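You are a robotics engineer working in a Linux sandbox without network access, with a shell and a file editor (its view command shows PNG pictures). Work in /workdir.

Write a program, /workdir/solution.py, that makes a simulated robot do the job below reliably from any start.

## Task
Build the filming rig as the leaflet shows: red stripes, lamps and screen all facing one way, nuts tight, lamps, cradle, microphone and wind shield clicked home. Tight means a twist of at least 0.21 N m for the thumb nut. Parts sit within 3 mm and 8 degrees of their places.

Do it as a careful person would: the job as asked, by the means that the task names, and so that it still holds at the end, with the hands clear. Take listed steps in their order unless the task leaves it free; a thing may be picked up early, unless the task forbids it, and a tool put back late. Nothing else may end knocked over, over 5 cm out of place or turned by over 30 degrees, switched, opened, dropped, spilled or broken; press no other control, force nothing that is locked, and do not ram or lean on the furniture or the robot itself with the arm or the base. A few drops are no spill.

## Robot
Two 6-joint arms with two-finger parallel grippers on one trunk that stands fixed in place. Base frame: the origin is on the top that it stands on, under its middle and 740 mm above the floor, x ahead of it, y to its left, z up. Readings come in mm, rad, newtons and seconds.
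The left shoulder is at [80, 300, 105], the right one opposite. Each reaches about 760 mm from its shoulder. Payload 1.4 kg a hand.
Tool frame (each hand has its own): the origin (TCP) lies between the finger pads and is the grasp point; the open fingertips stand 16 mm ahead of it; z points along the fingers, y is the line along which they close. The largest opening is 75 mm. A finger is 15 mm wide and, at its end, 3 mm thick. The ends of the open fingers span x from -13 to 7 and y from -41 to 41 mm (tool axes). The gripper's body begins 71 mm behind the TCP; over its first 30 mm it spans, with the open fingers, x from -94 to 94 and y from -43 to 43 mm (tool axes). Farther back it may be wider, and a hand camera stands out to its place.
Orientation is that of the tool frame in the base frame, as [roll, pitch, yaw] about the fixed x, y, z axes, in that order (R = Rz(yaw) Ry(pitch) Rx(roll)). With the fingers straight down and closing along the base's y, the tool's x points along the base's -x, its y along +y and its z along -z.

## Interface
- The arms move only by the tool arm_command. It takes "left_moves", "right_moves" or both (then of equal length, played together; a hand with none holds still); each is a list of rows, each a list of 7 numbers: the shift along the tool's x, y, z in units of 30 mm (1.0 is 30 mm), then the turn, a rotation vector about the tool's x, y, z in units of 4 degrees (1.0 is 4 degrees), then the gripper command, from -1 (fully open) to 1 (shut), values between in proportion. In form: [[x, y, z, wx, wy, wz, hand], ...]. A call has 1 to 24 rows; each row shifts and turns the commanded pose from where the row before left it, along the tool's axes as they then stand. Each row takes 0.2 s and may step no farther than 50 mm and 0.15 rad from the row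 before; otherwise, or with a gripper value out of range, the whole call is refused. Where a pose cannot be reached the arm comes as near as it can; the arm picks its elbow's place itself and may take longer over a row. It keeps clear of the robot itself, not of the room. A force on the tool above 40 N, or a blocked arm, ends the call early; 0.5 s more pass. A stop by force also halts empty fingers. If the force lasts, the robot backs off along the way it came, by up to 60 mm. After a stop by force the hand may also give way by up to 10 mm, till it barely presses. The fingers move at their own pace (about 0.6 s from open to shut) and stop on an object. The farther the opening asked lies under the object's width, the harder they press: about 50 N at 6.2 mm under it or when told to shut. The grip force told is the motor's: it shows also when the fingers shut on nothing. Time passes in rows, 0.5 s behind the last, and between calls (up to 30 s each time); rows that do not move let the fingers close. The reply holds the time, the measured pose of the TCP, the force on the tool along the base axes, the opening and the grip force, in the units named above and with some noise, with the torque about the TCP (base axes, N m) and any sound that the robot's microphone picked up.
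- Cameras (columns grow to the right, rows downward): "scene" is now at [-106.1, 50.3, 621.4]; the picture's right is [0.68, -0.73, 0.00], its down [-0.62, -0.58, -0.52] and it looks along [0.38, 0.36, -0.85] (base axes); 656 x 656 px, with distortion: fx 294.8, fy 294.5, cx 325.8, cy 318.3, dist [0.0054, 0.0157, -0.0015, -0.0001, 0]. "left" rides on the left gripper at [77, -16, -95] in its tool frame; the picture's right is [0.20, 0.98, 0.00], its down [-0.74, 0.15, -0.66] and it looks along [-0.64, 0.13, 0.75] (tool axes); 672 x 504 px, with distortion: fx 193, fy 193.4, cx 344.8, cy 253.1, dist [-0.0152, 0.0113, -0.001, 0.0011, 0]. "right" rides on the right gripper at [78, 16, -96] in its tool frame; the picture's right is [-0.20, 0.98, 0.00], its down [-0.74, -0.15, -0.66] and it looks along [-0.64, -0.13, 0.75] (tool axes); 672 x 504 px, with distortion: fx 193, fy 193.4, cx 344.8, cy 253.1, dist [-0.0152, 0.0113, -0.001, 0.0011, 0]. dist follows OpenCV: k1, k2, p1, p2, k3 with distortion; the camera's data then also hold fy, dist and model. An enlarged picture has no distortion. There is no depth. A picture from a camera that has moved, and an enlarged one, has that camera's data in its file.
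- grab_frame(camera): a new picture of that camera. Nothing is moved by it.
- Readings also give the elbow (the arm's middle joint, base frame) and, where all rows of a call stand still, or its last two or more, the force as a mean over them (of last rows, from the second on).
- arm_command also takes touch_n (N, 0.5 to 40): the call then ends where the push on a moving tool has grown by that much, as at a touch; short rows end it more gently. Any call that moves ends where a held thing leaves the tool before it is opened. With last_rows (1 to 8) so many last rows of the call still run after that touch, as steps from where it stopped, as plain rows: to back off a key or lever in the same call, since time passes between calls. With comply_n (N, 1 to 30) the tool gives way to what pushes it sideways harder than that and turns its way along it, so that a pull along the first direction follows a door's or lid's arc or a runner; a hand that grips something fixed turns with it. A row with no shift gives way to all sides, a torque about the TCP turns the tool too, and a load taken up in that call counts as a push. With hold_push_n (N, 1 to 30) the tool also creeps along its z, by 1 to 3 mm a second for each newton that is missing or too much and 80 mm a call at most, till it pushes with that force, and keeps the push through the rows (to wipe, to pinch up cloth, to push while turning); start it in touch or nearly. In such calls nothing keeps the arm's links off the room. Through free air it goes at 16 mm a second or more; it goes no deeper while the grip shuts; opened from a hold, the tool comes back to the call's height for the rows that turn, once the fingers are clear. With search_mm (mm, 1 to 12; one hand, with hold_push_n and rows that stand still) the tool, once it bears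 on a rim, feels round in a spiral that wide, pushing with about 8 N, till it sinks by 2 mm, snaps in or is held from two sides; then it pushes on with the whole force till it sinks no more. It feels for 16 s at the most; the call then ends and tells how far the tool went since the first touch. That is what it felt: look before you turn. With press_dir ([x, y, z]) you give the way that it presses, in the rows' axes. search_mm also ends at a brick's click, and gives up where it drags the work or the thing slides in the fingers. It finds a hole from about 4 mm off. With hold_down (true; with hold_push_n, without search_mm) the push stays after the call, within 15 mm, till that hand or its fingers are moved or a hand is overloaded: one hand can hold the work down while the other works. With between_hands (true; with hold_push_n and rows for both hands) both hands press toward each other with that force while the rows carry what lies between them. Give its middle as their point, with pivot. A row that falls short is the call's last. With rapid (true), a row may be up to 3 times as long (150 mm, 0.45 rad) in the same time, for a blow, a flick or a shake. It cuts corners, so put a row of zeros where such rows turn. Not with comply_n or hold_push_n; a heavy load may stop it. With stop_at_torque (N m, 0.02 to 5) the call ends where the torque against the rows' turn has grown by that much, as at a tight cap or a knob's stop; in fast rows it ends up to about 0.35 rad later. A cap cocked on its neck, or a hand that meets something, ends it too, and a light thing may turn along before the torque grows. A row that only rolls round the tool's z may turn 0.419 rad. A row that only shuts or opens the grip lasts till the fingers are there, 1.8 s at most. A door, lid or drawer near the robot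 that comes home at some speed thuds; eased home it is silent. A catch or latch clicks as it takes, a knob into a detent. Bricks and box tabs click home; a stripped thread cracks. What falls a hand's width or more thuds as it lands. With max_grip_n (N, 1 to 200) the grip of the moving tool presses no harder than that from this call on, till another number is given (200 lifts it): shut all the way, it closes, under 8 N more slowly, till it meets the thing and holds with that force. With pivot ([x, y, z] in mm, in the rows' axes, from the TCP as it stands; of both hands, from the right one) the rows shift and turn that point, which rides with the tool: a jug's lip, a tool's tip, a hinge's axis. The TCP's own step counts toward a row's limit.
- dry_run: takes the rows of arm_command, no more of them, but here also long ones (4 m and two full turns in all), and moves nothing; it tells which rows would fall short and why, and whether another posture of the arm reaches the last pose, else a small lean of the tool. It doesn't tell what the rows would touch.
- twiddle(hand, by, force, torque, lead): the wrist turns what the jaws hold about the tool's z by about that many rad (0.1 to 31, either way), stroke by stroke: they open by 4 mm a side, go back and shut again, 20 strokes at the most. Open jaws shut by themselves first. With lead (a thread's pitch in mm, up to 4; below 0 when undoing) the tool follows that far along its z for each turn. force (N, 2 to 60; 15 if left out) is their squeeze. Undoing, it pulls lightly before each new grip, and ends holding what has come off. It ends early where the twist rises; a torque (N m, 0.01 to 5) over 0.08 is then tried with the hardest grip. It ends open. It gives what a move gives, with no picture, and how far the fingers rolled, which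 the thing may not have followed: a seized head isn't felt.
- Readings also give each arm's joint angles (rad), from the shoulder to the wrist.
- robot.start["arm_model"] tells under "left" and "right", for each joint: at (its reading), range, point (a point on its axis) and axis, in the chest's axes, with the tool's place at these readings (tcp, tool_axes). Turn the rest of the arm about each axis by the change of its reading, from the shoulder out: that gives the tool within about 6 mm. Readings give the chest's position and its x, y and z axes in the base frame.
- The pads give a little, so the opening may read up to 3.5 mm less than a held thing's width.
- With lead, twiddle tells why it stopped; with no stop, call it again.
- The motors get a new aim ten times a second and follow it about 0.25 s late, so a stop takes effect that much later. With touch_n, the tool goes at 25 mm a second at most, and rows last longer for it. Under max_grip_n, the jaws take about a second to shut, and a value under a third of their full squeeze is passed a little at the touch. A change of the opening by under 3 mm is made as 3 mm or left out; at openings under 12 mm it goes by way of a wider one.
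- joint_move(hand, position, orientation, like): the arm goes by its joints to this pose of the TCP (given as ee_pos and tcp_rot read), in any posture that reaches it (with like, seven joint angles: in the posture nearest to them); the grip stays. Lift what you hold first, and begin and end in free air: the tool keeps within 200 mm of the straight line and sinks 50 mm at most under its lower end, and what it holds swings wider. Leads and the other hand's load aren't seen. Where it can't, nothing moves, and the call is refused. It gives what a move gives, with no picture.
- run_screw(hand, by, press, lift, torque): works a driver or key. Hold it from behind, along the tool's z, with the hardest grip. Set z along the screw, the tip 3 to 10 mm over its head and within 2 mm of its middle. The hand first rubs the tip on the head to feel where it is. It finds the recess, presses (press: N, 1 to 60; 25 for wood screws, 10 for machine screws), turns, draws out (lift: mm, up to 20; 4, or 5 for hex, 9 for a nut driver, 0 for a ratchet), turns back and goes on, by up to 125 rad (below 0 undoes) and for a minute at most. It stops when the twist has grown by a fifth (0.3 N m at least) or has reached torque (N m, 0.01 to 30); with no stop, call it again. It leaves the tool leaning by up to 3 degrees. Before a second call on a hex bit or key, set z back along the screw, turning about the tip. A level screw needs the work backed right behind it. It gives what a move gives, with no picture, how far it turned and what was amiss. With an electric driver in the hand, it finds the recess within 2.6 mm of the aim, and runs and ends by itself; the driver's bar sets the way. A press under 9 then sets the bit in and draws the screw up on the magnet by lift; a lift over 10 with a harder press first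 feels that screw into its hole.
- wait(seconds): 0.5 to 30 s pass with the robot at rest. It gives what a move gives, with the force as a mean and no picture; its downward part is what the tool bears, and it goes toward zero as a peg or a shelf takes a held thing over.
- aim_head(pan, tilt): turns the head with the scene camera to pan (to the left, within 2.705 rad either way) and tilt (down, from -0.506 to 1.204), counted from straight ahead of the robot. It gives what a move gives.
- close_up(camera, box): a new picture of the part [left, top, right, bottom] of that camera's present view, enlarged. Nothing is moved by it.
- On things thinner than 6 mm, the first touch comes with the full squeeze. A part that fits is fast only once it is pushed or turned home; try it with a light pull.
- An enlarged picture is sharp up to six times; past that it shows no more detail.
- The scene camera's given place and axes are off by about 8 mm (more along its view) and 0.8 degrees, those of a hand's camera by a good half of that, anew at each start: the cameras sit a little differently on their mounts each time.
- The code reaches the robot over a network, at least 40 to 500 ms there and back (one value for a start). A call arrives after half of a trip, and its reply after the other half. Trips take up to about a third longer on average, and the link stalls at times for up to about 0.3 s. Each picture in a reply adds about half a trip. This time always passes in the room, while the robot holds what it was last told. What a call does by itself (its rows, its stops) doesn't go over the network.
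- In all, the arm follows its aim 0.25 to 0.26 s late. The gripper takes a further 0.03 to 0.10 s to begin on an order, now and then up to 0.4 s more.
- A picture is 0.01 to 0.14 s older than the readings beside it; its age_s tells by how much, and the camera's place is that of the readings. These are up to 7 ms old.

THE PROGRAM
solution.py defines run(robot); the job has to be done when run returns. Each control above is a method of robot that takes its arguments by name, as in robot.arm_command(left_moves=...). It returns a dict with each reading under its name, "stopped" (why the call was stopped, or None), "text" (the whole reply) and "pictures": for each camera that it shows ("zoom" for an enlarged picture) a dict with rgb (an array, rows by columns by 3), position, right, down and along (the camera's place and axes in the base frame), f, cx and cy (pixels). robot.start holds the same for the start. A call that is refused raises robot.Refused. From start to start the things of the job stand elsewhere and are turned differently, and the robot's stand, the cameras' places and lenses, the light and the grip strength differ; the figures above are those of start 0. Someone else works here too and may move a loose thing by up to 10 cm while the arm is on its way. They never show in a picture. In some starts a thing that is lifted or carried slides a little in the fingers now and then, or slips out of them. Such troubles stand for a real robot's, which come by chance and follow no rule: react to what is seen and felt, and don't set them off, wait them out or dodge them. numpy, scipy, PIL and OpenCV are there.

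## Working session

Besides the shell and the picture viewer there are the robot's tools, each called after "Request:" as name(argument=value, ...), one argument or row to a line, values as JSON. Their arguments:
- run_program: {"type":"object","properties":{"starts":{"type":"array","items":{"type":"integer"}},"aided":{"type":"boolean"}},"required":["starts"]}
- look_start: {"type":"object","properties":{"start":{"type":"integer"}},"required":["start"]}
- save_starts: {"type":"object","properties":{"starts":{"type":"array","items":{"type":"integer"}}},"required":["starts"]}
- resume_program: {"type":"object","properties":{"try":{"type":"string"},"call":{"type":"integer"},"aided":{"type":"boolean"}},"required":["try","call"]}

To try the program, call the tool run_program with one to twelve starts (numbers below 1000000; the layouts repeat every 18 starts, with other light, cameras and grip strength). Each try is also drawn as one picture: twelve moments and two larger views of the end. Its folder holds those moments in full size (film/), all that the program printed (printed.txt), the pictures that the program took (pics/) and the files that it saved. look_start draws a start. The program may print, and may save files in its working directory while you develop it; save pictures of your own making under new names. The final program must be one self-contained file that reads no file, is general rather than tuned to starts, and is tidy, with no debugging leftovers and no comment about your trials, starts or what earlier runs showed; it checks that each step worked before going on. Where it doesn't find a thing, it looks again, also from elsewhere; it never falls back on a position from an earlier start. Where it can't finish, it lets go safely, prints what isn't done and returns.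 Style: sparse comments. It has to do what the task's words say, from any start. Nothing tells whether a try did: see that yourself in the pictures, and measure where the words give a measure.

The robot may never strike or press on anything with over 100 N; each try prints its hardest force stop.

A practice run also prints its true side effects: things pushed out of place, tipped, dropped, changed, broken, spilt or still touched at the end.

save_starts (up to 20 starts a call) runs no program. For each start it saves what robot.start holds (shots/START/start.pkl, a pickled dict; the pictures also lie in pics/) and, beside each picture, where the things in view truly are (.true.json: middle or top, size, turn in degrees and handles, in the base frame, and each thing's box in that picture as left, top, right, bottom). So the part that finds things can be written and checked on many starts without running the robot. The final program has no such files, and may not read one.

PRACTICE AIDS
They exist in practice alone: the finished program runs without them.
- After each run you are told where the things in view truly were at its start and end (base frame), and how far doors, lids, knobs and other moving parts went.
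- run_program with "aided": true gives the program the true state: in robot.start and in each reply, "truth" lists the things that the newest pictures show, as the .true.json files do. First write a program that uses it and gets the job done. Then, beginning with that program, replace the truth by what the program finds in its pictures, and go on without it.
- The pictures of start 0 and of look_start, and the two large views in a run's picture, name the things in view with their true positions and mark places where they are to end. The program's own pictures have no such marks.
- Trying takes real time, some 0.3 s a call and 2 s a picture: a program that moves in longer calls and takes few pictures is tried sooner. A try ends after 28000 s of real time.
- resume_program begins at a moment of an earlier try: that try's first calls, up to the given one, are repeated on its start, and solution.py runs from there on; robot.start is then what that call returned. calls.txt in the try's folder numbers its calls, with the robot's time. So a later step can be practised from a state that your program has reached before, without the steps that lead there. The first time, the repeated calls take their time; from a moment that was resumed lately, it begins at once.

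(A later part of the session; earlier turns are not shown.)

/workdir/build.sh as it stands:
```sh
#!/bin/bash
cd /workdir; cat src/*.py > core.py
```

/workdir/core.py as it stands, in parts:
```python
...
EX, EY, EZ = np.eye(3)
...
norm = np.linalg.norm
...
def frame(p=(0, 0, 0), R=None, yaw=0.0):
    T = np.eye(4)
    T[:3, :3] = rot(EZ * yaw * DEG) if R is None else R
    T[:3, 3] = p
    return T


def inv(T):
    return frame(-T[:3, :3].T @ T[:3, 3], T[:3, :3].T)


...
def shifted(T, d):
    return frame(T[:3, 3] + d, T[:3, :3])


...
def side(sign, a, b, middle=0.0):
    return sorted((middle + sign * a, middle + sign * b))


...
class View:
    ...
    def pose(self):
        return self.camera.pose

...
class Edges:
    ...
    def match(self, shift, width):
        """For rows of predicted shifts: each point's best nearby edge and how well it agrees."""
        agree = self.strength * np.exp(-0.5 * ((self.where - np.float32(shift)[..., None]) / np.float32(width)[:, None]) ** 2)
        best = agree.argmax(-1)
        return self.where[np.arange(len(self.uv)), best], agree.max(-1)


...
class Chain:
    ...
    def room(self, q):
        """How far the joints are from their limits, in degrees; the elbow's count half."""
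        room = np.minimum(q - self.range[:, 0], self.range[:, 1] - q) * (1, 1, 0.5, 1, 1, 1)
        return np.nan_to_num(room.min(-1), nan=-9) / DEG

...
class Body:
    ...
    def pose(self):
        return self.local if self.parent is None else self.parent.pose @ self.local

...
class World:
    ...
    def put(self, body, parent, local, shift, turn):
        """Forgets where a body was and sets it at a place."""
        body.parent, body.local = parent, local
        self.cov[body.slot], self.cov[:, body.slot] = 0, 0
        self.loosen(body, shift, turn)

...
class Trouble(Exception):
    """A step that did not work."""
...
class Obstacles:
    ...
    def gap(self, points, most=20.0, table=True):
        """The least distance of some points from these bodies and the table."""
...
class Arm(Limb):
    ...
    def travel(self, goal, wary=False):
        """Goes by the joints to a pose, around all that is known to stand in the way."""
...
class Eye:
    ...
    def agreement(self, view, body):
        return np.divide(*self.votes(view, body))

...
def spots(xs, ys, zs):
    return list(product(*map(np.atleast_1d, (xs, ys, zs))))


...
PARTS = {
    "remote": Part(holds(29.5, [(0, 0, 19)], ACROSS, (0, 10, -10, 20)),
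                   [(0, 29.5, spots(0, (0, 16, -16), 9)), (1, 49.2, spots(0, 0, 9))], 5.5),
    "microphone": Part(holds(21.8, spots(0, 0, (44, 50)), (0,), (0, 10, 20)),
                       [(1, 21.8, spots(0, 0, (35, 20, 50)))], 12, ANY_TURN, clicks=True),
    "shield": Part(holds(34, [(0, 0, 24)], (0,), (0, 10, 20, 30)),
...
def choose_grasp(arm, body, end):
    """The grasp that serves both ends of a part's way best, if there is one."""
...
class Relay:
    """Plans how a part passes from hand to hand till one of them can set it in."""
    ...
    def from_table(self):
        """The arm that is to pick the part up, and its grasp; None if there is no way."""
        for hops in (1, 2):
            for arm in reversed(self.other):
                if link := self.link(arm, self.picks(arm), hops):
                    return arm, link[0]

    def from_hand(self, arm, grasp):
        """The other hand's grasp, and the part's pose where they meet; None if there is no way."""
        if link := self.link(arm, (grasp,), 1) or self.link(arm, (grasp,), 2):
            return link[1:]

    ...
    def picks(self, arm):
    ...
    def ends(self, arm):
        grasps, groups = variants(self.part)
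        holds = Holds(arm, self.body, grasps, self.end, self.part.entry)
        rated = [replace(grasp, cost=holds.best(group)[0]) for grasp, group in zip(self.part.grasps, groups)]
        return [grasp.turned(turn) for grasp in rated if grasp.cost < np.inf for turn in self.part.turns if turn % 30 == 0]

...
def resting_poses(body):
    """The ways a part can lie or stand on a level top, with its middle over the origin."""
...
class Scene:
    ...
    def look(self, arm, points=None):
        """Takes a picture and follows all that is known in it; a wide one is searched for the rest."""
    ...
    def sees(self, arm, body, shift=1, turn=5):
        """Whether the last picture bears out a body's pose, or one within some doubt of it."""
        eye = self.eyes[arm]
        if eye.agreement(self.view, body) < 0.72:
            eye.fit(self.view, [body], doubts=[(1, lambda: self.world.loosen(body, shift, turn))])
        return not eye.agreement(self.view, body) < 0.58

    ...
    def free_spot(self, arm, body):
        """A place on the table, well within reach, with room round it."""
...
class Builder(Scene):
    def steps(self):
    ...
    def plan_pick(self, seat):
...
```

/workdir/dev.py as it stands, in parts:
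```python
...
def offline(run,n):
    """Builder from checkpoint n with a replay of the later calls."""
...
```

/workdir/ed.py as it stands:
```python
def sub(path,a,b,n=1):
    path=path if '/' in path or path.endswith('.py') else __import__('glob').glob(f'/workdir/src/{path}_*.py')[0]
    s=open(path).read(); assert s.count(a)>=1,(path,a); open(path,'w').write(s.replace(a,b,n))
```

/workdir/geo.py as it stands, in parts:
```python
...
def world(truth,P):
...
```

View /workdir/pics/sheet.png

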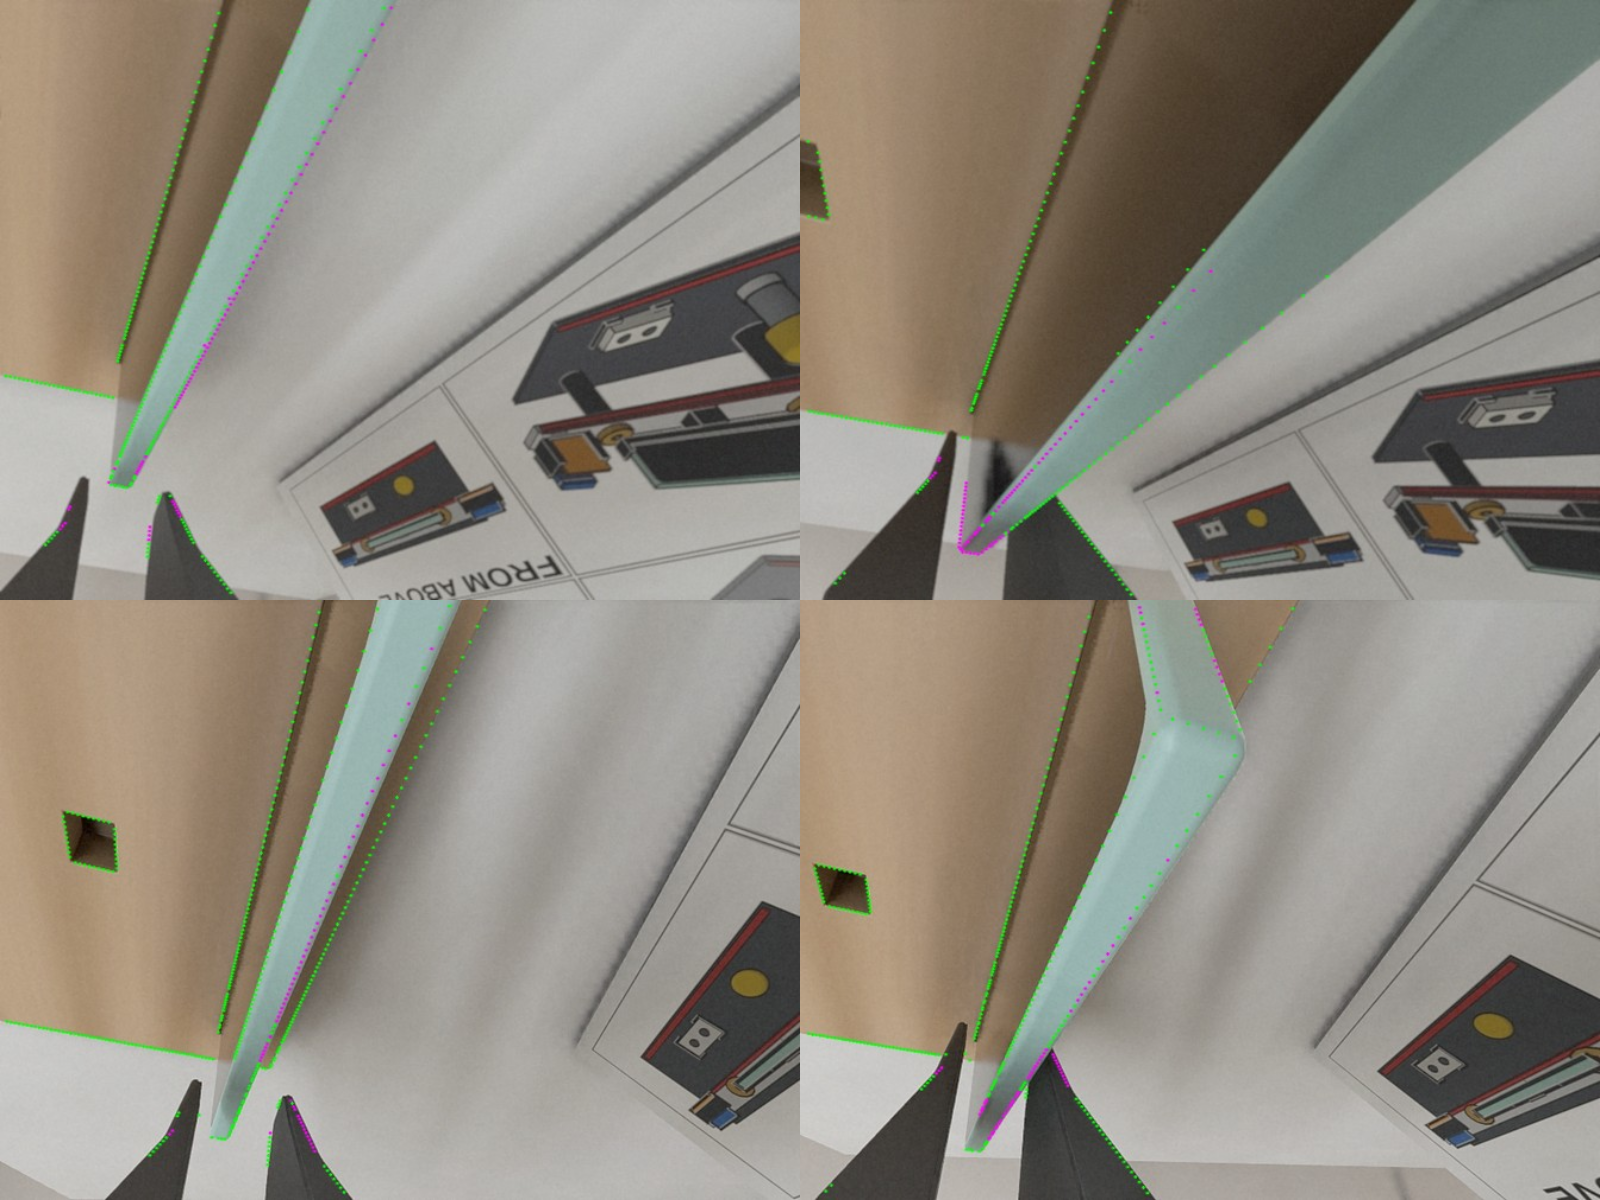

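```bash
cd /workdir; python - <<'E'
import glob,re,collections,numpy as np
D=collections.defaultdict(list)
for f in sorted(glob.glob('runs/02[5-8]_start*/dev.txt')):
    who=None; last={}
    for l in open(f):
        m=re.match(r'\s+\[(\d+)\] t\d+ (\S+) at',l)
        if m: who=m.group(2)
        m=re.match(r'\s+\[(\d+)\] agreement (\w+) (\S+)',l)
        if m: last[(m.group(1),m.group(2),who)]=float(m.group(3))
    for (n,k,w),v in last.items(): D[(k,w.split('/')[0] if w else None)].append((v,f[5:16],n))
for k in sorted(D,key=str):
    v=sorted(x for x in D[k] if x[0]==x[0])
    if len(v)>8: print(k,len(v),[x[0] for x in v[:9]],'med',v[len(v)//2][0], v[0][1:] )
E
```

```text
('bar', 'pick') 30 [0.26, 0.28, 0.81, 0.82, 0.83, 0.83, 0.83, 0.84, 0.84] med 0.86 ('027_start23', '338')
('bar', 'rise') 25 [0.87, 0.89, 0.89, 0.9, 0.9, 0.9, 0.91, 0.92, 0.92] med 0.92 ('027_start21', '441')
('bar', 'seize') 28 [0.81, 0.83, 0.83, 0.83, 0.83, 0.84, 0.84, 0.84, 0.84] med 0.86 ('028_start36', '271')
('battery', 'pick') 50 [0.73, 0.75, 0.77, 0.77, 0.79, 0.8, 0.8, 0.8, 0.82] med 0.84 ('028_start39', '838')
('battery', 'rise') 48 [0.72, 0.73, 0.73, 0.74, 0.75, 0.76, 0.77, 0.78, 0.78] med 0.82 ('027_start17', '896')
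('battery', 'seize') 53 [0.72, 0.74, 0.74, 0.75, 0.75, 0.77, 0.78, 0.78, 0.79] med 0.82 ('028_start52', '803')
('cradle', 'pick') 26 [0.79, 0.82, 0.83, 0.83, 0.84, 0.84, 0.84, 0.84, 0.85] med 0.86 ('027_start21', '657')
('cradle', 'seize') 26 [0.76, 0.79, 0.79, 0.8, 0.8, 0.8, 0.8, 0.8, 0.81] med 0.81 ('027_start21', '660')
('filter', 'pick') 51 [0.67, 0.7, 0.7, 0.71, 0.71, 0.72, 0.72, 0.73, 0.73] med 0.81 ('027_start21', '897')
('filter', 'rise') 49 [0.69, 0.7, 0.71, 0.71, 0.71, 0.71, 0.72, 0.73, 0.73] med 0.79 ('028_start48', '931')
('filter', 'seize') 56 [0.55, 0.56, 0.59, 0.66, 0.68, 0.68, 0.7, 0.7, 0.7] med 0.78 ('027_start19', '963')
('lamp', 'pick') 51 [0.78, 0.79, 0.8, 0.81, 0.81, 0.82, 0.83, 0.83, 0.83] med 0.86 ('025_start16', '581')
('lamp', 'seize') 51 [0.73, 0.79, 0.8, 0.82, 0.82, 0.83, 0.83, 0.84, 0.84] med 0.87 ('027_start23', '766')
('microphone', 'pick') 27 [0.74, 0.77, 0.79, 0.8, 0.81, 0.81, 0.82, 0.82, 0.83] med 0.84 ('025_start16', '54')
('microphone', 'seize') 29 [0.76, 0.77, 0.82, 0.82, 0.83, 0.83, 0.84, 0.84, 0.84] med 0.85 ('027_start21', '77')
('nut', 'install') 49 [0.74, 0.79, 0.81, 0.82, 0.82, 0.83, 0.83, 0.83, 0.84] med 0.88 ('028_start49', '555')
('nut', 'make_out') 11 [0.72, 0.84, 0.84, 0.85, 0.86, 0.86, 0.88, 0.88, 0.88] med 0.86 ('027_start19', '433')
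('nut', 'pick') 55 [0.86, 0.86, 0.86, 0.86, 0.86, 0.87, 0.87, 0.87, 0.87] med 0.9 ('025_start10', '463')
('nut', 'seize') 58 [0.87, 0.88, 0.89, 0.9, 0.9, 0.9, 0.9, 0.9, 0.9] med 0.92 ('025_start10', '465')
('phone', 'make_out') 23 [0.4, 0.44, 0.45, 0.45, 0.47, 0.48, 0.5, 0.51, 0.51] med 0.56 ('027_start21', '962')
('phone', 'pick') 35 [0.6, 0.68, 0.68, 0.68, 0.7, 0.71, 0.72, 0.72, 0.73] med 0.79 ('027_start23', '1262')
('phone', 'rise') 23 [0.68, 0.73, 0.73, 0.78, 0.83, 0.85, 0.85, 0.86, 0.86] med 0.88 ('028_start48', '1033')
('phone', 'seize') 43 [0.42, 0.43, 0.44, 0.57, 0.58, 0.58, 0.6, 0.61, 0.62] med 0.71 ('028_start40', '1005')
('remote', 'pick') 26 [0.72, 0.73, 0.75, 0.76, 0.76, 0.76, 0.76, 0.77, 0.77] med 0.78 ('025_start10', '26')
('remote', 'rise') 25 [0.77, 0.81, 0.81, 0.81, 0.81, 0.82, 0.82, 0.82, 0.82] med 0.83 ('027_start15', '68')
('remote', 'seize') 26 [0.71, 0.72, 0.72, 0.73, 0.73, 0.74, 0.74, 0.74, 0.74] med 0.75 ('025_start9/', '28')
('shield', 'pick') 36 [0.85, 0.89, 0.89, 0.89, 0.89, 0.89, 0.9, 0.9, 0.9] med 0.91 ('027_start21', '239')
('shield', 'rise') 26 [0.92, 0.92, 0.95, 0.95, 0.95, 0.95, 0.95, 0.95, 0.96] med 0.96 ('025_start10', '189')
('shield', 'seize') 36 [0.88, 0.89, 0.91, 0.91, 0.92, 0.92, 0.92, 0.92, 0.92] med 0.93 ('027_start21', '242')
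('tube', 'pick') 53 [0.89, 0.9, 0.91, 0.91, 0.92, 0.92, 0.92, 0.93, 0.93] med 0.95 ('027_start21', '296')
('tube', 'rise') 52 [0.73, 0.82, 0.83, 0.84, 0.86, 0.86, 0.86, 0.87, 0.87] med 0.9 ('028_start41', '259')
('tube', 'seize') 55 [0.85, 0.86, 0.87, 0.87, 0.87, 0.87, 0.88, 0.89, 0.89] med 0.91 ('028_start40', '172')
```

```bash
cd /workdir; for f in runs/0*_start*/dev.txt; do grep -B4 "Trouble.*slipped out" $f | grep -v "SLIP (forced)" | grep -E "^  \[" | tail -3 | cut -c1-130 | sed "s|^|${f:5:12} |" | grep -v "027_start\(18\|19\|21\|23\)"; done | head -60
```

```text
025_start8/d   [379] t624 rise/move/follow at [385. 717.  34.] F [ 3.  4. -1.] gap 28.1 54.1
025_start8/d   [383] t629 set_in/approach/travel at [336. 660. 112.] F [ 0. -0.  0.] gap 0.0 38.6
027_start17/   [316] t516 rise/move/follow at [327. 570.  33.] F [ 1.  1. -1.] gap 28.1 50.3
027_start17/   [321] t523 set_in/approach/travel at [352. 495.  70.] F [0. 1. 1.] gap 0.0 24.2
028_start37/   [312] t454 set_in/approach/travel at [287. 449. 115.] F [ 0. -0.  0.] gap 0.0 41.4
028_start40/   [285] t451 set_in/approach/travel at [371. 357. 130.] F [ 0.  0. -0.] gap 0.0 35.6
028_start49/   [322] t496 rise/move/follow at [351. 563.  33.] F [-0. -0. -1.] gap 28.1 50.4
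028_start49/   [327] t503 set_in/approach/travel at [353. 452.  99.] F [-1. -0.  0.] gap 0.0 38.7
```

```bash
cd /workdir; cat src/25_models.py; cat src/40_arm.py; cat rest_t.py
```

```text
POSTS = [(-40, -75), (-40, 75)]
SOCKET, BRACKET = (30, -50), (30, 45)


def both(half, middle=0.0):
    return middle - half, middle + half


def side(sign, a, b, middle=0.0):
    return sorted((middle + sign * a, middle + sign * b))


def base_shape():
    s = Shape().box(both(69.8), both(129.7), (0, 11.6), "grey").patch((58.7, 67.2), both(125.2), 12.6, "red")
    s.cylinder(11.9, (12, 25.7), at=SOCKET).circle(11.9, (*SOCKET, 25.7), "any").circle(6.3, (*SOCKET, 25.7), "any")
    for post, k in zip(POSTS, (-1, 1)):
        s.cylinder(3.9, (12, 121), "any", post, rims=())
        s.box(both(19.5, BRACKET[0]), side(k, 27.2, 29.6, BRACKET[1]), (12, 17.2), "any", skip=("z-",))
        for j in (-1, 1):
            s.box(side(j, 17.1, 19.5, BRACKET[0]), side(k, 13.2, 27.2, BRACKET[1]), (12, 17.2), "any", skip=("z-",))
    return s


def tray_shape(slots, holes=()):
    s = Shape(pitch=20).box(both(85), both(95), (0, 19.8), "wood")
    for x, y, half_x, half_y in slots:
        s.patch(both(half_x, x), both(half_y, y), 20, "any")
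    for x, y, r in holes:
        s.circle(r, (x, y, 20), "any")
    return s


def bar_shape():
    s = Shape().box(both(17.7), both(159.8), (0, 14), "any").patch((12.9, 17.5), both(155.2), 14, "red")
    for y in (-135, 0, 135):
        s.patch(both(6.4), both(6.4, y), 14, "any")
    return s.circle(4.4, (0, -75, 14), "any").circle(4.4, (0, 75, 14), "any")


def lamp_shape():
    s = Shape().box(both(5.9), both(5.9), (0, 12), "any", skip=("z+",)).box(both(9), both(9), (12, 22))
    s.box((-9.8, 9.8), both(26.8), (22.2, 71.8), "dark", skip=("x+y-", "x+y+", "x+z-"))
    s.box((-25.9, -9.8), both(21.3), (22.2, 61.9), "dark", skip=("x+",)).patch((-23.1, -9.8), both(18.5), 61.9, "dark")
    s.box((9.8, 17.8), both(26.8), (22.2, 25), "dark", skip=("x-", "z+"))
    for k in (-1, 1):
        s.box((9.8, 17.8), side(k, 23.7, 26.8), (22.2, 71.8), "dark", skip=("x-",))
        s.box((14.9, 17.8), side(k, 20.5, 23.7), (25, 71.8), "dark", skip=("y" + "-+"[k > 0],))
    return s


def cradle_shape():
    s = Shape().box(both(5.9), both(5.9), (0, 12), "any", skip=("z+",)).box(both(9.8), both(9.8), (12, 35.5), "dark")
    s.box(both(5.3), both(74.9), (36.5, 40)).box((5.3, 8.6), both(74.9), (36.5, 47), "dark")
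    s.box((-8.6, -5.3), both(74.9), (36.5, 52), "dark").box((-8.6, -5.3), both(29.9), (52, 74), "dark", skip=("z-",))
    for k in (-1, 1):
        s.box(both(8.6), side(k, 74.9, 77.8), (36.5, 57.9), "dark")
    return s


def battery_shape():
    s = Shape().box(both(5.8), both(17.8), (0, 53.9), "blue")
    for k in (-1, 1):
        s.patch(k * 5.9, both(17.8), (43, 49), "any", k * EX).patch(both(5.8), k * 17.9, (43, 49), "any", k * EY)
    return s


def shield_shape(way=EY, width=33.6):
    """The foam, squashed along a way to a width."""
    profile = [(16.8, 0.2)] + [(8.9 + 8 * np.cos(a), 31.7 + 8 * np.sin(a)) for a in np.linspace(0, np.pi / 2, 7)]
    squash = np.eye(3) - max(0, 1 - width / 33.6) * np.outer(way, way)
    return Shape().dome(profile, "pale yellow", squash=squash).circle(9, (0, 0, 0.2), "any", -EZ)


def nut_shape():
    s = Shape(1.0).cylinder(8, (0, 5)).dome([(14.5, 5), (15, 5.5), (15, 14.5), (14.5, 15)], "brass", 12)
    s.rim(14.55, 15, "brass", 12).circle(4.5, (0, 0, 15), "any")
    return s.rim(14.55, 5, "brass", 12, -EZ).circle(8, (0, 0, 0), "brass", -EZ).circle(4.5, (0, 0, 0), "any", -EZ)


def phone_shape():
    s = Shape(bevel=1.5).box(both(4.1), both(73.5), (0, 71), "mint").patch(4.2, both(71), (2, 69), "glass", EX)
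    return s.circle(5.6, (-4.2, 60.8, 57.3), "dark", -EX).circle(5.6, (-4.2, 45.8, 57.3), "dark", -EX)


def finger_shape(k, mirror):
    """The finger on side k, in the tool's axes, with its pad in the plane y = 0."""
    s = Shape(pitch=4.0)
    middle = [(x, k * y, -10) for x in (-27, 6.5) for y in (0, 6)]
    s.solid(middle + [(x, k * y, z) for x, z in ((-8, 15), (0, 16), (6.5, 13)) for y in (0, 3)])
    s.solid(middle + [(x, k * y, z) for x in (-68, 6.5) for y in (0, 23) for z in (-52, -71)])
    for a, b, inward in np.multiply(FINGER_EDGES[k * mirror], (1, mirror, 1)):
        toward = unit((80, -17 * mirror, -94) - a)
        s.line(a, b, inward, toward, toward, "dark")
    return s


FINGER_EDGES = {
    -1: [((6.24, -2.42, 11.56), (6.21, -5.68, -6.8), (-0.5, 1.1, -0.7)),
         ((6.63, -5.41, -10.84), (5.23, -24.37, -53.93), (-0.5, 1.1, -0.7)),
         ((4.82, -24.94, -55.19), (5.56, -24.44, -61.73), (-0.5, 1.1, -0.7)),
         ((6.07, -24.03, -62.92), (5.78, -6.03, -62.74), (0.7, -0.2, 0.7)),
         ((-3.81, 0.94, 12.25), (-68.63, -2.99, -52.41), (-0.2, -1, 0)),
         ((5.56, -5.12, -62.35), (-27.12, -5.14, -62.27), (0.2, 1, 0))],
    1: [((6.82, 1.33, 11.16), (6.88, 5.85, -13.41), (-0.9, -0.8, -0.7)),
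        ((7.19, 6.49, -16.2), (7.13, 20.81, -49.71), (-0.9, -0.8, -0.7)),
        ((5.85, 22.39, -51.07), (6.03, 22.24, -68.43), (-0.9, -0.8, -0.7)),
        ((-7.63, -0.36, 13.77), (-53.76, 2.03, -39.75), (0.2, 1, 0)),
        ((3.94, -0.06, 14.89), (-5.44, 0.28, 15.58), (-0.5, 1.1, -0.7)),
        ((5.28, 21.89, -68.73), (5.81, -3.49, -69.04), (0.7, -0.2, 0.7))]}

SHAPES = {
    "base": base_shape(),
    "bar": bar_shape(),
    "lamp": lamp_shape(),
    "cradle": cradle_shape(),
    "battery": battery_shape(),
    "lamp tray": tray_shape([(x, y, *half) for x, *half in ((-50, 7.1, 7.1), (10, 7.1, 19.2), (60, 3, 24.2)) for y in (-48, 48)]),
    "phone tray": tray_shape([(-60, 0, 5.5, 74.7), (-5, 0, 7.1, 7.1)], [(55, -62, 7.2), (55, 0, 12.2), (55, 62, 12.2)]),
    "filter": Shape().box(both(1.7), both(22.8), (0, 61.9), "orange"),
    "phone": phone_shape(),
    "tube": Shape().cylinder(10.85, (0, 80), "dark").circle(4.4, (0, 0, 80), "dark").circle(4.4, (0, 0, 0), "dark", -EZ),
    "microphone": Shape().cylinder(5.9, (0, 12), "any", rims=(0,)).cylinder(10.8, (12, 58), "any")
                         .cylinder(8.9, (58, 79.6), "grey", rims=(1,)),
    "shield": shield_shape(),
    "nut": nut_shape(),
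    "remote": Shape().box(both(14.6), both(24.6), (0, 17.9), "light")
                     .circle(5.3, (0, -11, 18), "grey").circle(5.3, (0, 11, 18), "grey"),
    **{f"{hand} finger {k}": finger_shape(k, mirror) for hand, mirror in (("left", 1), ("right", -1)) for k in (-1, 1)},
    "tool": Shape(pitch=9).box((-94, 7), both(46), (-104, -71)).cylinder(34, (-190, -104), at=(-44, 0)),
    **dict.fromkeys(("camera", "head"), Shape(pitch=5).box(both(14), both(14), (-22, 4))),
}


def pose_in(reply, side):
    return frame(reply[side + "_ee_pos"], Rotation.from_euler("xyz", reply[side + "_tcp_rot"]).as_matrix())


class Chain:
    """An arm's kinematics, for many postures at once."""
    JOINTS = [0, 1, 3, 4, 5, 6]

    def __init__(self, start, side):
        model, chest = start["arm_model"][side], np.array(start["chest position"])
        self.mount = inv(pose_in(start, side)) @ pose_of(start["pictures"][side])
        self.at, self.range, point, axis = (np.array(model[key], float)[self.JOINTS]
                                            for key in ("at", "range", "point", "axis"))
        self.point, self.axis = point + chest, unit(axis)
        self.tool = frame(model["tcp"] + chest, Rotation.from_matrix(np.transpose(model["tool_axes"])).as_matrix())
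        self.foot = self.point[0] * (1, 1, 0)
        self.range[2, 0] = 26 * DEG     # a straight elbow is hard to steer

    def forward(self, q):
        """The tool's pose, and a point on each joint's axis with its direction."""
        q = np.asarray(q, float)
        T = np.tile(np.eye(4), q.shape[:-1] + (1, 1))
        points, axes = [], []
        for i, (point, axis) in enumerate(zip(self.point, self.axis)):
            points.append(T[..., :3, :3] @ point + T[..., :3, 3])
            axes.append(T[..., :3, :3] @ axis)
            K, angle = np.cross(np.eye(3), axis), (q[..., i] - self.at[i])[..., None, None]
            turn = np.tile(np.eye(4), q.shape[:-1] + (1, 1))
            turn[..., :3, :3] += np.sin(angle) * K + (1 - np.cos(angle)) * (K @ K)
            turn[..., :3, 3] = point - turn[..., :3, :3] @ point
            T = T @ turn
        return T @ self.tool, np.stack(points, -2), np.stack(axes, -2)

    def guess(self, goals):
        """Rough joint angles, with the elbow up."""
        wrist = goals[:, :3] @ (-44, 0, -165, 1) - self.foot
        bearing, reach = np.arctan2(wrist[:, 1], wrist[:, 0]), norm(wrist[:, :2], axis=1)
        roll = wrap(np.arctan2(-goals[:, 0, 1], goals[:, 1, 1]) - bearing, 2 * np.pi)
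        tilt = np.arctan2((goals[:, :2, 2] * unit(wrist[:, :2])).sum(1), -goals[:, 2, 2])
        shoulder, elbow, mirror = (reach - 275) / 270, 1.85 - (reach - 285) / 240, np.sign(self.axis[0, 2])
        return np.c_[mirror * bearing, shoulder, elbow, np.pi - tilt - shoulder - elbow, 0 * roll + np.pi / 2, -mirror * roll]

    def solve(self, goals, seed=None, within=0.1):
        """Joint angles for each goal, whatever the joints' ranges; NaN where the arm is too short."""
        goals = np.reshape(goals, (-1, 4, 4))
        q = np.array(np.broadcast_to(self.guess(goals) if seed is None else seed, (len(goals), 6)))
        for _ in range(25):
            T, points, axes = self.forward(q)
            miss = np.c_[goals[:, :3, 3] - T[:, :3, 3], 200 * rotvec(goals[:, :3, :3] @ T[:, :3, :3].swapaxes(1, 2))]
            if np.abs(miss).max() < 0.005:
                break
            J = np.concatenate([np.cross(axes, T[:, None, :3, 3] - points), 200 * axes], 2)
            step = np.linalg.solve(J @ J.swapaxes(1, 2) + 25 * np.eye(6), J @ miss[..., None])[..., 0]
            q += step / np.maximum(1, np.abs(step).max(1, keepdims=True) / 0.5)
            q[:, 2] = np.maximum(q[:, 2], 0.1)
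        return np.where(np.abs(miss).max(1, keepdims=True) < within, q, np.nan)

    def room(self, q):
        """How far the joints are from their limits, in degrees; the elbow's count half."""
        room = np.minimum(q - self.range[:, 0], self.range[:, 1] - q) * (1, 1, 0.5, 1, 1, 1)
        return np.nan_to_num(room.min(-1), nan=-9) / DEG

    def load(self, q):
        """A rough measure of gravity's torque at each joint, in N m."""
        T, points, axes = self.forward(q)
        hand = T[..., :3, :3] @ (-40, 0, -110) + T[..., :3, 3]
        lumps = [(points[..., 1:3, :].mean(-2), 13, 1), (points[..., 2:4, :].mean(-2), 10, 2),
                 (points[..., 4, :], 4.5, 3), (points[..., 5, :], 4, 4), (hand, 6, 5)]
        return sum((np.cross(at[..., None, :] - points, -EZ * weight / 1000) * axes).sum(-1) * (np.arange(6) <= joint)
                   for at, weight, joint in lumps)

    def self_gap(self, q):
        """How much room the camera and the gripper's body have from the arm's foot and upper arm."""
        T, points, _ = self.forward(q)
        marks = np.array([self.mount[:3, 3]] + [(x, y, -85) for x in (-85, -40, 0) for y in (-35, 35)])
        marks = marks @ T[..., :3, :3].swapaxes(-1, -2) + T[..., None, :3, 3]
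        gaps = []
        for a, b, radius in ((points[..., 1:2, :], points[..., 2:3, :], (62,) + (76,) * 6),
                             (self.foot, self.foot + 105 * EZ, (83,) + (93,) * 6)):
            along = np.clip(((marks - a) * (b - a)).sum(-1) / ((b - a) ** 2).sum(-1), 0, 1)
            gaps.append((norm(marks - a - along[..., None] * (b - a), axis=-1) - radius).min(-1))
        return np.minimum(*gaps)
"""Offline: which resting poses on a free spot have a plan. rest_t.py RUN steps"""
import sys;sys.path.insert(0,'/workdir')
from dev import *
import re
so=sys.stdout; run=sys.argv[1]; t=open(f'runs/{run}/dev.txt').read()
for step in map(int,sys.argv[2].split(',')):
    n=[int(x) for x in re.findall(r'== \[(\d+)\] t=\d+ '+(f'{step-1} ' if step else 'survey'),t)][0]
    sys.stdout=open('/tmp/ph.txt','w'); B,R=offline(run,n); seat=list(B.steps())[step]; b=seat.body; B.right_calibrated=True; sys.stdout=so
    b.shape=SHAPES[b.kind]; spot=B.free_spot(B.left,b); out=[]; t0=time.time()
    for rest in resting_poses(b):
        s=''
        for yaw in (10,100,190,280):
            B.world.put(b,None,spot@frame(yaw=yaw)@rest,0,0)
            try:
                if choose_grasp(B.left,b,seat.pose): s+='D'
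                else: a,g=B.plan_pick(seat); s+=a.side[0]
            except Trouble: s+='-'
        out.append(f'{rest[2,:3].round(1)}:{s}'.replace('. ',' ').replace('.]',']').replace('-0 ',' 0 ').replace('  ',' '))
    print(b.kind,spot[:2,3],' '.join(out),f'{time.time()-t0:.0f}s',flush=True)
```

```bash
cd /workdir; ls runs | awk -F_ '{print $1}' | uniq -c | tr '\n' ' '; echo; grep -il "slipped" runs/*/dev.txt runs/*/printed.txt 2>/dev/null | tr '\n' ' '; echo; python - <<'E'
import glob,re,numpy as np
for f in sorted(glob.glob('runs/0[12]*_start*/dev.txt')):
    who=''
    for l in open(f):
        m=re.match(r'\s+\[(\d+)\] t(\d+) (\S+) at',l)
        if m: who=m.group(3); t=m.group(2); held=float(l.split('gap')[1].split()[1])>3
        m=re.match(r'\s+\[(\d+)\] fit (\w+)\+0 (\S+) moved \[(.*)\] (\S+)deg',l)
        if m and who and held and ('set_in' in who or 'line_up' in who or 'rise' in who):
            v=np.array(m.group(4).split(),float)
            if np.linalg.norm(v)>4.5 or float(m.group(5))>8 and m.group(2) not in('nut','shield'): print(f[5:16],t,who.split('/')[0],m.group(1),m.group(2),m.group(3),v,m.group(5))
E
```

```text
      1 002       1 003       1 004       1 005       1 006       1 007       1 008       1 009       1 010       3 011       2 012       1 013       3 014       3 015       1 016       1 017       1 018       1 019       1 020       1 021       4 022       8 023       8 024       8 025       2 026       6 027      12 028 
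runs/022_start8/dev.txt runs/025_start8/dev.txt runs/027_start17/dev.txt runs/027_start18/dev.txt runs/027_start19/dev.txt runs/027_start21/dev.txt runs/027_start23/dev.txt runs/028_start37/dev.txt runs/028_start40/dev.txt runs/028_start49/dev.txt runs/022_start8/printed.txt Traceback (most recent call last):
  File "<stdin>", line 6, in <module>
IndexError: list index out of range
```

```bash
cd /workdir; grep -B3 -i "slipped" runs/022_start8/dev.txt | cut -c1-150 | head; python - <<'E'
import glob,re,numpy as np
for f in sorted(glob.glob('runs/02[2-8]*_start*/dev.txt')):
    who=''
    for l in open(f):
        m=re.match(r'\s+\[(\d+)\] t(\d+) (\S+) at.*gap (\S+) (\S+)',l)
        if m: who=m.group(3); t=m.group(2); held=float(m.group(5))>3
        m=re.match(r'\s+\[(\d+)\] fit (\w+)\+0 (\S+) moved \[(.*)\] (\S+)deg',l)
        if m and who and held and ('set_in' in who or 'line_up' in who or 'rise' in who):
            v=np.array(m.group(4).split(),float)
            if np.linalg.norm(v)>4.5 or float(m.group(5))>8 and m.group(2) not in('nut','shield'): print(f[5:16],t,who.split('/')[0],m.group(1),m.group(2),m.group(3),v,m.group(5))
E
```

```text
    self.recover(seat)
    ~~~~~~~~~~~~^^^^^^
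  File "/workdir/core.py", line 1471, in recover
    raise Trouble(f"the {seat.body.kind} has slipped out")
core.Trouble: the remote has slipped out
023_start0/ 956 install 523 cradle 0.76 [ 0.2  2.  -8.6] 3.9
023_start1/ 174 install 79 shield 0.61 [ 7.5  1.  -2.8] 10.6
023_start1/ 178 line_up 81 shield 0.70 [-5.8  0.4  0.4] 4.3
023_start1/ 180 line_up 83 shield 0.94 [-3.1 -0.9  7. ] 6.4
023_start2/ 196 line_up 106 shield 0.89 [-4.3  2.2  3.6] 5.8
023_start3/ 1187 install 791 battery 0.53 [-1.3  9.2 -2.1] 9.4
023_start8/ 928 line_up 516 lamp 0.50 [0.6 0.1 7.8] 2.3
024_start12 156 rise 93 shield 0.59 [10.9 -7.1 -9.7] 5.9
024_start12 178 line_up 107 shield 0.64 [1.  8.5 4.5] 3.3
024_start12 180 line_up 109 shield 0.95 [-1.1  2.6  6. ] 1.5
024_start2/ 173 rise 91 shield 0.52 [ 9.3 -5.5  5.2] 22.7
024_start2/ 180 install 94 shield 0.53 [-1.  -2.3 -6.2] 11.2
024_start2/ 199 line_up 105 shield 0.95 [-2.4 -8.2  9. ] 5.1
024_start3/ 164 install 96 shield 0.50 [6.8 1.6 1.1] 18.6
024_start3/ 168 line_up 98 shield 0.91 [-7.2 -1.7  5. ] 10.4
024_start4/ 161 install 92 shield 0.51 [  0.7  -4.1 -11.3] 6.3
024_start4/ 180 line_up 103 shield 0.95 [-1.8  7.9 14.2] 5.7
024_start8/ 157 install 83 base 0.78 [-1.7  4.1  1.8] 0.6
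024_start8/ 346 install 219 base 0.79 [-1.4  4.6  1.8] 0.7
024_start8/ 412 install 268 base 0.80 [-0.8  4.2  2. ] 0.7
024_start8/ 477 install 316 base 0.81 [-0.6  4.2  1.9] 0.7
024_start9/ 169 rise 88 shield 0.48 [ 6.3 -4.8 -3. ] 5.2
024_start9/ 177 line_up 93 shield 0.54 [  3.1 -13.8  13.4] 39.4
024_start9/ 250 install 132 shield 0.43 [ -0.2 -18.    4.8] 44.3
024_start9/ 273 line_up 143 shield 0.95 [-1.4 -6.5 12.8] 4.5
025_start9/ 1306 set_in 759 phone 0.84 [-1.1 -2.2  8.2] 1.3
025_start9/ 1310 set_in 762 phone 0.82 [-0.5 -4.8 -2. ] 1.2
025_start9/ 1350 line_up 787 phone 0.86 [0.7 4.9 4.5] 3.3
025_start9/ 1352 line_up 789 phone 0.90 [1.4 8.  8.3] 6.1
027_start15 1653 line_up 997 phone 0.55 [ 1.4  7.9 -4.9] 2.6
027_start17 1858 line_up 1087 phone 0.58 [ 1.4  1.8 -3.9] 5.5
027_start17 1885 line_up 1099 phone 0.93 [ 0.2 -5.1 -2.9] 0.8
027_start17 1885 line_up 1100 phone 0.60 [0.1 4.5 2.6] 1.3
028_start36 464 set_in 285 bar 0.76 [ 0.3  0.7 -6.6] 1.8
028_start36 1641 line_up 993 phone 0.91 [ 0.  -1.6  4.4] 2.4
028_start40 1228 rise 707 cradle 0.68 [ 0.1 -1.4 -8.8] 2.3
028_start40 1707 line_up 1039 phone 0.74 [-0.4  1.2 -4.9] 2.3
028_start41 1408 line_up 952 phone 0.70 [-1.6  4.1 -2.1] 2.3
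028_start41 1412 line_up 955 phone 0.79 [ 1.3 -3.6  2.7] 1.8
028_start41 1412 line_up 956 phone 0.68 [-1.6  3.6 -2.4] 1.9
028_start42 1553 line_up 941 phone 0.61 [-0.6  5.3 -1.9] 1.4
028_start42 1558 line_up 944 phone 0.75 [ 0.6 -4.4  1.9] 1.1
028_start47 1386 rise 928 phone 0.82 [  0.9  -3.1 -24.4] 1.0
028_start47 1400 line_up 937 phone 0.67 [-2.   7.6 -3.4] 3.5
028_start47 1404 line_up 940 phone 0.82 [ 1.2 -5.6  2.5] 2.5
028_start47 1404 line_up 941 phone 0.62 [-1.4  5.3 -2.7] 2.8
028_start48 1867 rise 970 phone 0.96 [ 1.7 -7.2 -6.6] 4.8
028_start49 561 set_in 364 nut 0.77 [ 1.5  0.2 -5.2] 1.6
028_start52 1312 line_up 939 phone 0.61 [ 0.4  3.1 -4.4] 2.9
028_start52 1316 line_up 942 phone 0.91 [ 0.2 -1.8  4.5] 2.6
```

```bash
cd /workdir; cat tru.py; for x in "025_start8 nut 376-400" "027_start17 nut 312-335" "028_start37 nut 303-325" "028_start49 nut 318-340" "028_start40 bar 276-300"; do echo $x; python tru.py $x | cut -c1-150 | head -8; done; grep -A22 "5 bar done" runs/028_start37/dev.txt | cut -c1-150 | tail -12
```

```text
import sys,glob,pickle,os
d=glob.glob(f'runs/{sys.argv[1]}*')[0]; s,log=pickle.load(open(d+'/log.pkl','rb')); a,b=map(int,sys.argv[3].split('-'))
first=int(open(d+'/first.txt').read()) if os.path.exists(d+'/first.txt') else 0
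last=None
for n,(k,kw,r) in enumerate(log,first+1):
    if a<=n<=b and r.get('truth'):
        t=[(t['centre'],t.get('size'),t['yaw']) for t in r['truth'] if sys.argv[2] in t['name']]
        if t!=last: print(n,t)
        last=t
025_start8 nut 376-400
376 [([200.0, 325.0, 113.0], [30.0, 30.0, 15.0], 43.0), ([405.0, 716.0, 8.0], [30.0, 30.0, 15.0], 60.0)]
378 [([200.0, 325.0, 113.0], [30.0, 30.0, 15.0], 43.0), ([404.0, 716.0, 8.0], [30.0, 30.0, 15.0], 60.0)]
379 [([200.0, 325.0, 113.0], [30.0, 30.0, 15.0], 43.0), ([404.0, 716.0, 24.0], [30.0, 30.0, 15.0], 60.0)]
382 [([200.0, 325.0, 113.0], [30.0, 30.0, 15.0], 43.0), ([418.0, 684.0, 8.0], [30.0, 30.0, 15.0], 95.0)]
027_start17 nut 312-335
312 [([232.0, 485.0, 8.0], [30.0, 30.0, 15.0], 111.0), ([333.0, 573.0, 8.0], [30.0, 30.0, 15.0], 64.0)]
315 [([232.0, 485.0, 8.0], [30.0, 30.0, 15.0], 111.0), ([334.0, 573.0, 8.0], [30.0, 30.0, 15.0], 64.0)]
316 [([232.0, 485.0, 8.0], [30.0, 30.0, 15.0], 111.0), ([333.0, 572.0, 22.0], [30.0, 30.0, 15.0], 64.0)]
320 [([232.0, 485.0, 8.0], [30.0, 30.0, 15.0], 111.0), ([350.0, 485.0, 8.0], [30.0, 30.0, 15.0], -60.0)]
028_start37 nut 303-325
303 [([304.0, 571.0, 8.0], [30.0, 30.0, 15.0], 108.0), ([422.0, 617.0, 8.0], [30.0, 30.0, 15.0], 104.0)]
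307 [([303.0, 571.0, 22.0], [30.0, 30.0, 15.0], 108.0), ([422.0, 617.0, 8.0], [30.0, 30.0, 15.0], 104.0)]
310 [([302.0, 570.0, 22.0], [30.0, 30.0, 15.0], 108.0), ([422.0, 617.0, 8.0], [30.0, 30.0, 15.0], 104.0)]
311 [([328.0, 422.0, 8.0], [30.0, 30.0, 15.0], 22.0), ([422.0, 617.0, 8.0], [30.0, 30.0, 15.0], 104.0)]
028_start49 nut 318-340
318 [([355.0, 567.0, 8.0], [30.0, 30.0, 15.0], 105.0), ([394.0, 670.0, 8.0], [30.0, 30.0, 15.0], 80.0)]
321 [([354.0, 568.0, 8.0], [30.0, 30.0, 15.0], 105.0), ([394.0, 670.0, 8.0], [30.0, 30.0, 15.0], 80.0)]
322 [([353.0, 566.0, 21.0], [30.0, 30.0, 15.0], 105.0), ([394.0, 670.0, 8.0], [30.0, 30.0, 15.0], 80.0)]
326 [([358.0, 500.0, 8.0], [30.0, 30.0, 15.0], 101.0), ([394.0, 670.0, 8.0], [30.0, 30.0, 15.0], 80.0)]
028_start40 bar 276-300
276 [([363.0, 356.0, 7.0], [320.0, 36.0, 14.0], 93.0)]
278 [([360.0, 355.0, 16.0], [320.0, 36.0, 14.0], 93.0)]
279 [([359.0, 355.0, 16.0], [320.0, 36.0, 14.0], 93.0)]
280 [([359.0, 355.0, 24.0], [320.0, 36.0, 14.0], 93.0)]
284 [([356.0, 357.0, 7.0], [320.0, 36.0, 14.0], 95.0)]
   [303] agreement nut 0.90
  [304] t444 settle/move/follow at [292. 568.  19.] F [ 0. -1.  0.] gap 45.8 0.0
  [306] t446 pick/seize/grip at [292. 569.  19.] F [-1. -1. -0.] gap 27.9 59.7
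  [307] t448 rise/move/follow at [291. 568.  33.] F [-0.  0. -1.] gap 27.9 60.0
   [309] fit base+6 0.94 moved [ 0.5  0.3 -0.1] 0.1deg 0.1s
   [309] fit nut+0 0.91 moved [ 0.1  0.1 -0.3] 0.7deg 0.0s
   [311] STOP stopped in row 8 (left hand): the held thing left the tool; the commanded pose is now the measured one
  [312] t454 set_in/approach/travel at [287. 449. 115.] F [ 0. -0.  0.] gap 0.0 41.4
Trouble with the nut: it has slipped out.
  [313] t455 install/recover/grip at [287. 449. 115.] F [-1.  0.  0.] gap 12.0 0.1
  [315] t459 search/look_from_above/travel at [245. 423. 203.] F [-1.  0. -2.] gap 12.0 0.0
   [317] fit base+6 0.76 moved [ 0.4 -0.9 -0.7] 0.1deg 0.4s
```

```bash
cd /workdir; cat > /tmp/n2.py <<'E'
import sys;sys.path.insert(0,'/workdir')
from dev import *
import re
so=sys.stdout; run=sys.argv[1]; t=open(f'runs/{run}/dev.txt').read()
n=int(re.findall(r'== \[(\d+)\] t=\d+ 5 ',t)[0])
sys.stdout=open('/tmp/ph.txt','w'); B,R=offline(run,n); seat=list(B.steps())[6]; b=seat.body; B.right_calibrated=True; sys.stdout=so
rests=resting_poses(b); print([r[2,:3].round(2) for r in rests])
down=[r for r in rests if r[2,2]<-0.9][0]
for at in ((350,480),(400,620),(340,380)):
    B.world.put(b,None,frame((*at,0),yaw=7)@down,0,0)
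    spot=frame((350,-20,0)); t0=time.time()
    rl=Relay(B.arms,b,spot,6); print('ends',len(rl.ends(B.right)),'picks',len(rl.picks(B.left)))
    link=rl.link(B.left,rl.picks(B.left),1)
    print(at,link and (link[0].pose[:3,2:].T.round(2),link[1].pose[:3,2:].T.round(2),link[2][:3,2:].T.round(2)),rl.meetings_left,time.time()-t0)
E
python /tmp/n2.py 028_start37
```

```text
[array([-0.87, -0.5 ,  0.  ]), array([-0.,  0., -1.]), array([0., 0., 1.])]
ends 240 picks 20
(350, 480) (array([[ 0.,  0.,  1.],
       [ 0.,  0., -3.]]), array([[ 0.,  0., -1.],
       [ 0.,  0., 19.]]), array([[  0.01,  -1.  ,  -0.  ],
       [299.92,  28.  , 240.  ]])) 79 0.8294875621795654
ends 240 picks 9
(400, 620) (array([[-0.22, -0.13,  0.97],
       [ 2.91,  1.68, -2.56]]), array([[ 0.,  0., -1.],
       [ 0.,  0., 19.]]), array([[ -0.02,  -1.  ,  -0.07],
       [381.83,  68.13, 160.97]])) 79 0.6966691017150879
ends 240 picks 20
(340, 380) (array([[ 0.,  0.,  1.],
       [ 0.,  0., -3.]]), array([[ 0.,  0., -1.],
       [ 0.,  0., 19.]]), array([[  0.01,  -1.  ,  -0.  ],
       [299.92,  28.  , 240.  ]])) 79 0.966439962387085
```

```bash
cd /workdir; python - <<'E'
from ed import sub
sub('70','''        relay = Relay(self.arms, seat.body, seat.pose, 6)
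        if plan := relay.from_table():
            return plan
''','''        for relay in self.relays(seat, 6, seat.body.pose[2, 2] < -0.5):
            if plan := relay.from_table():
                return plan
''')
sub('70','''    def pick(self, seat):''','''    def relays(self, seat, margin, overturned):
        """The way to the seat and, for an overturned part, the one to a spot where it can be set on its feet."""
        yield Relay(self.arms, seat.body, seat.pose, margin)
        if overturned:
            yield Relay(self.arms, seat.body, self.free_spot(self.right, seat.body), margin)

    def pick(self, seat):''')
sub('70','''            if not (plan := Relay(self.arms, body, seat.pose, 3.5).from_hand(arm, held)):
                break
''','''            plans = (relay.from_hand(arm, held) for relay in self.relays(seat, 3.5, held.pose[2, 2] > 0.5))
            if not (plan := next(filter(None, plans), None)):
                break
''')
sub('70','''        arm.travel(shifted(goal, 25 * EZ))
        arm.settle''','''        arm.travel(shifted(goal, 25 * EZ))
        self.look(arm)
        goal = rest @ inv(body.local)
        arm.settle''')
sub('70','''        if not self.sees(arm, body):
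            raise Trouble("it is not between the fingers")''','''        if not self.sees(arm, body, least=0.36 if PARTS[body.kind].glassy else 0.58):
            raise Trouble("it is not between the fingers")''')
sub('68','''    def sees(self, arm, body, shift=1, turn=5):''','''    def sees(self, arm, body, shift=1, turn=5, least=0.58):''')
sub('68','''        return not eye.agreement(self.view, body) < 0.58''','''        return not eye.agreement(self.view, body) < least''')
sub('65','''    soft: bool = False
''','''    soft: bool = False
    glassy: bool = False    # whether its outline fades when it is seen edge on
''')
sub('65','''(2, 61.9, spots(0, 0, 31))], 46),''','''(2, 61.9, spots(0, 0, 31))], 46, glassy=True),''')
sub('65','''(2, 70.6, spots(0, (0, 28, -28), 35.3))], 19, rim=15),''','''(2, 70.6, spots(0, (0, 28, -28), 35.3))], 19,
                  glassy=True, rim=15),''')
sub('68','''        """A place on the table, well within reach, with room round it."""''','''        """A place on the table, well within reach, also the left arm's, with room round it."""''')
sub('68','''        costs = [norm(at - body.pose[:3, 3]) / 10 - room.gap(at + np.outer((0, 40, 80), EZ), 70, table=False) for at in places]
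''','''        costs = [norm(at - body.pose[:3, 3]) / 10 + max(0, norm(at - self.left.chain.foot) - 410) / 2
                 - room.gap(at + np.outer((0, 40, 80), EZ), 70, table=False) for at in places]
''')
E
./build.sh; cat > /tmp/n2.py <<'E'
import sys;sys.path.insert(0,'/workdir')
from dev import *
import re
so=sys.stdout
for run in sys.argv[1:]:
    t=open(f'runs/{run}/dev.txt').read()
    n=int(re.findall(r'== \[(\d+)\] t=\d+ 5 ',t)[0])
    sys.stdout=open('/tmp/ph.txt','w'); B,R=offline(run,n); seat=list(B.steps())[6]; b=seat.body; B.right_calibrated=True; sys.stdout=so
    rests=resting_poses(b); Y=B.base.pose[1,3]
    for rest in rests[:2]:
      out=''
      for at in ((350,Y+80),(400,Y+200),(340,Y-20),(430,Y),(300,Y+160),(335,Y-100)):
        B.world.put(b,None,frame((*at,0),yaw=7+at[0])@rest,0,0); t0=time.time()
        try:
            if choose_grasp(B.left,b,seat.pose): s='D'
            else:
                s='-'
                for k,rl in enumerate(B.relays(seat,6,b.pose[2,2]<-.5)):
                    if p:=rl.from_table(): s=f'{p[0].side[0]}{k}'; break
                else: a,g=B.plan_pick(seat); s='lay'
        except Trouble: pass
        out+=f' {s}({time.time()-t0:.0f}s)'
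      print(run,rest[2,:3].round(1),out,B.free_spot(B.right,b)[:2,3],flush=True)
E
python /tmp/n2.py 028_start37 028_start38
```

```text
028_start37 [-0.9 -0.5  0. ]  l0(1s) lay(2s) l0(1s) l0(2s) l0(1s) l0(1s) [315. -10.]
028_start37 [-0.  0. -1.]  l1(6s) l1(5s) l1(6s) l1(6s) l1(7s) l1(6s) [315. -10.]
028_start38 [-0.9 -0.5  0. ]  l0(1s) -(1s) l0(1s) l0(3s) l0(1s) l0(2s) [315. -10.]
028_start38 [-0.  0. -1.]  l0(1s) l0(1s) r0(0s) l0(1s) l0(1s) r0(0s) [315. -10.]
```

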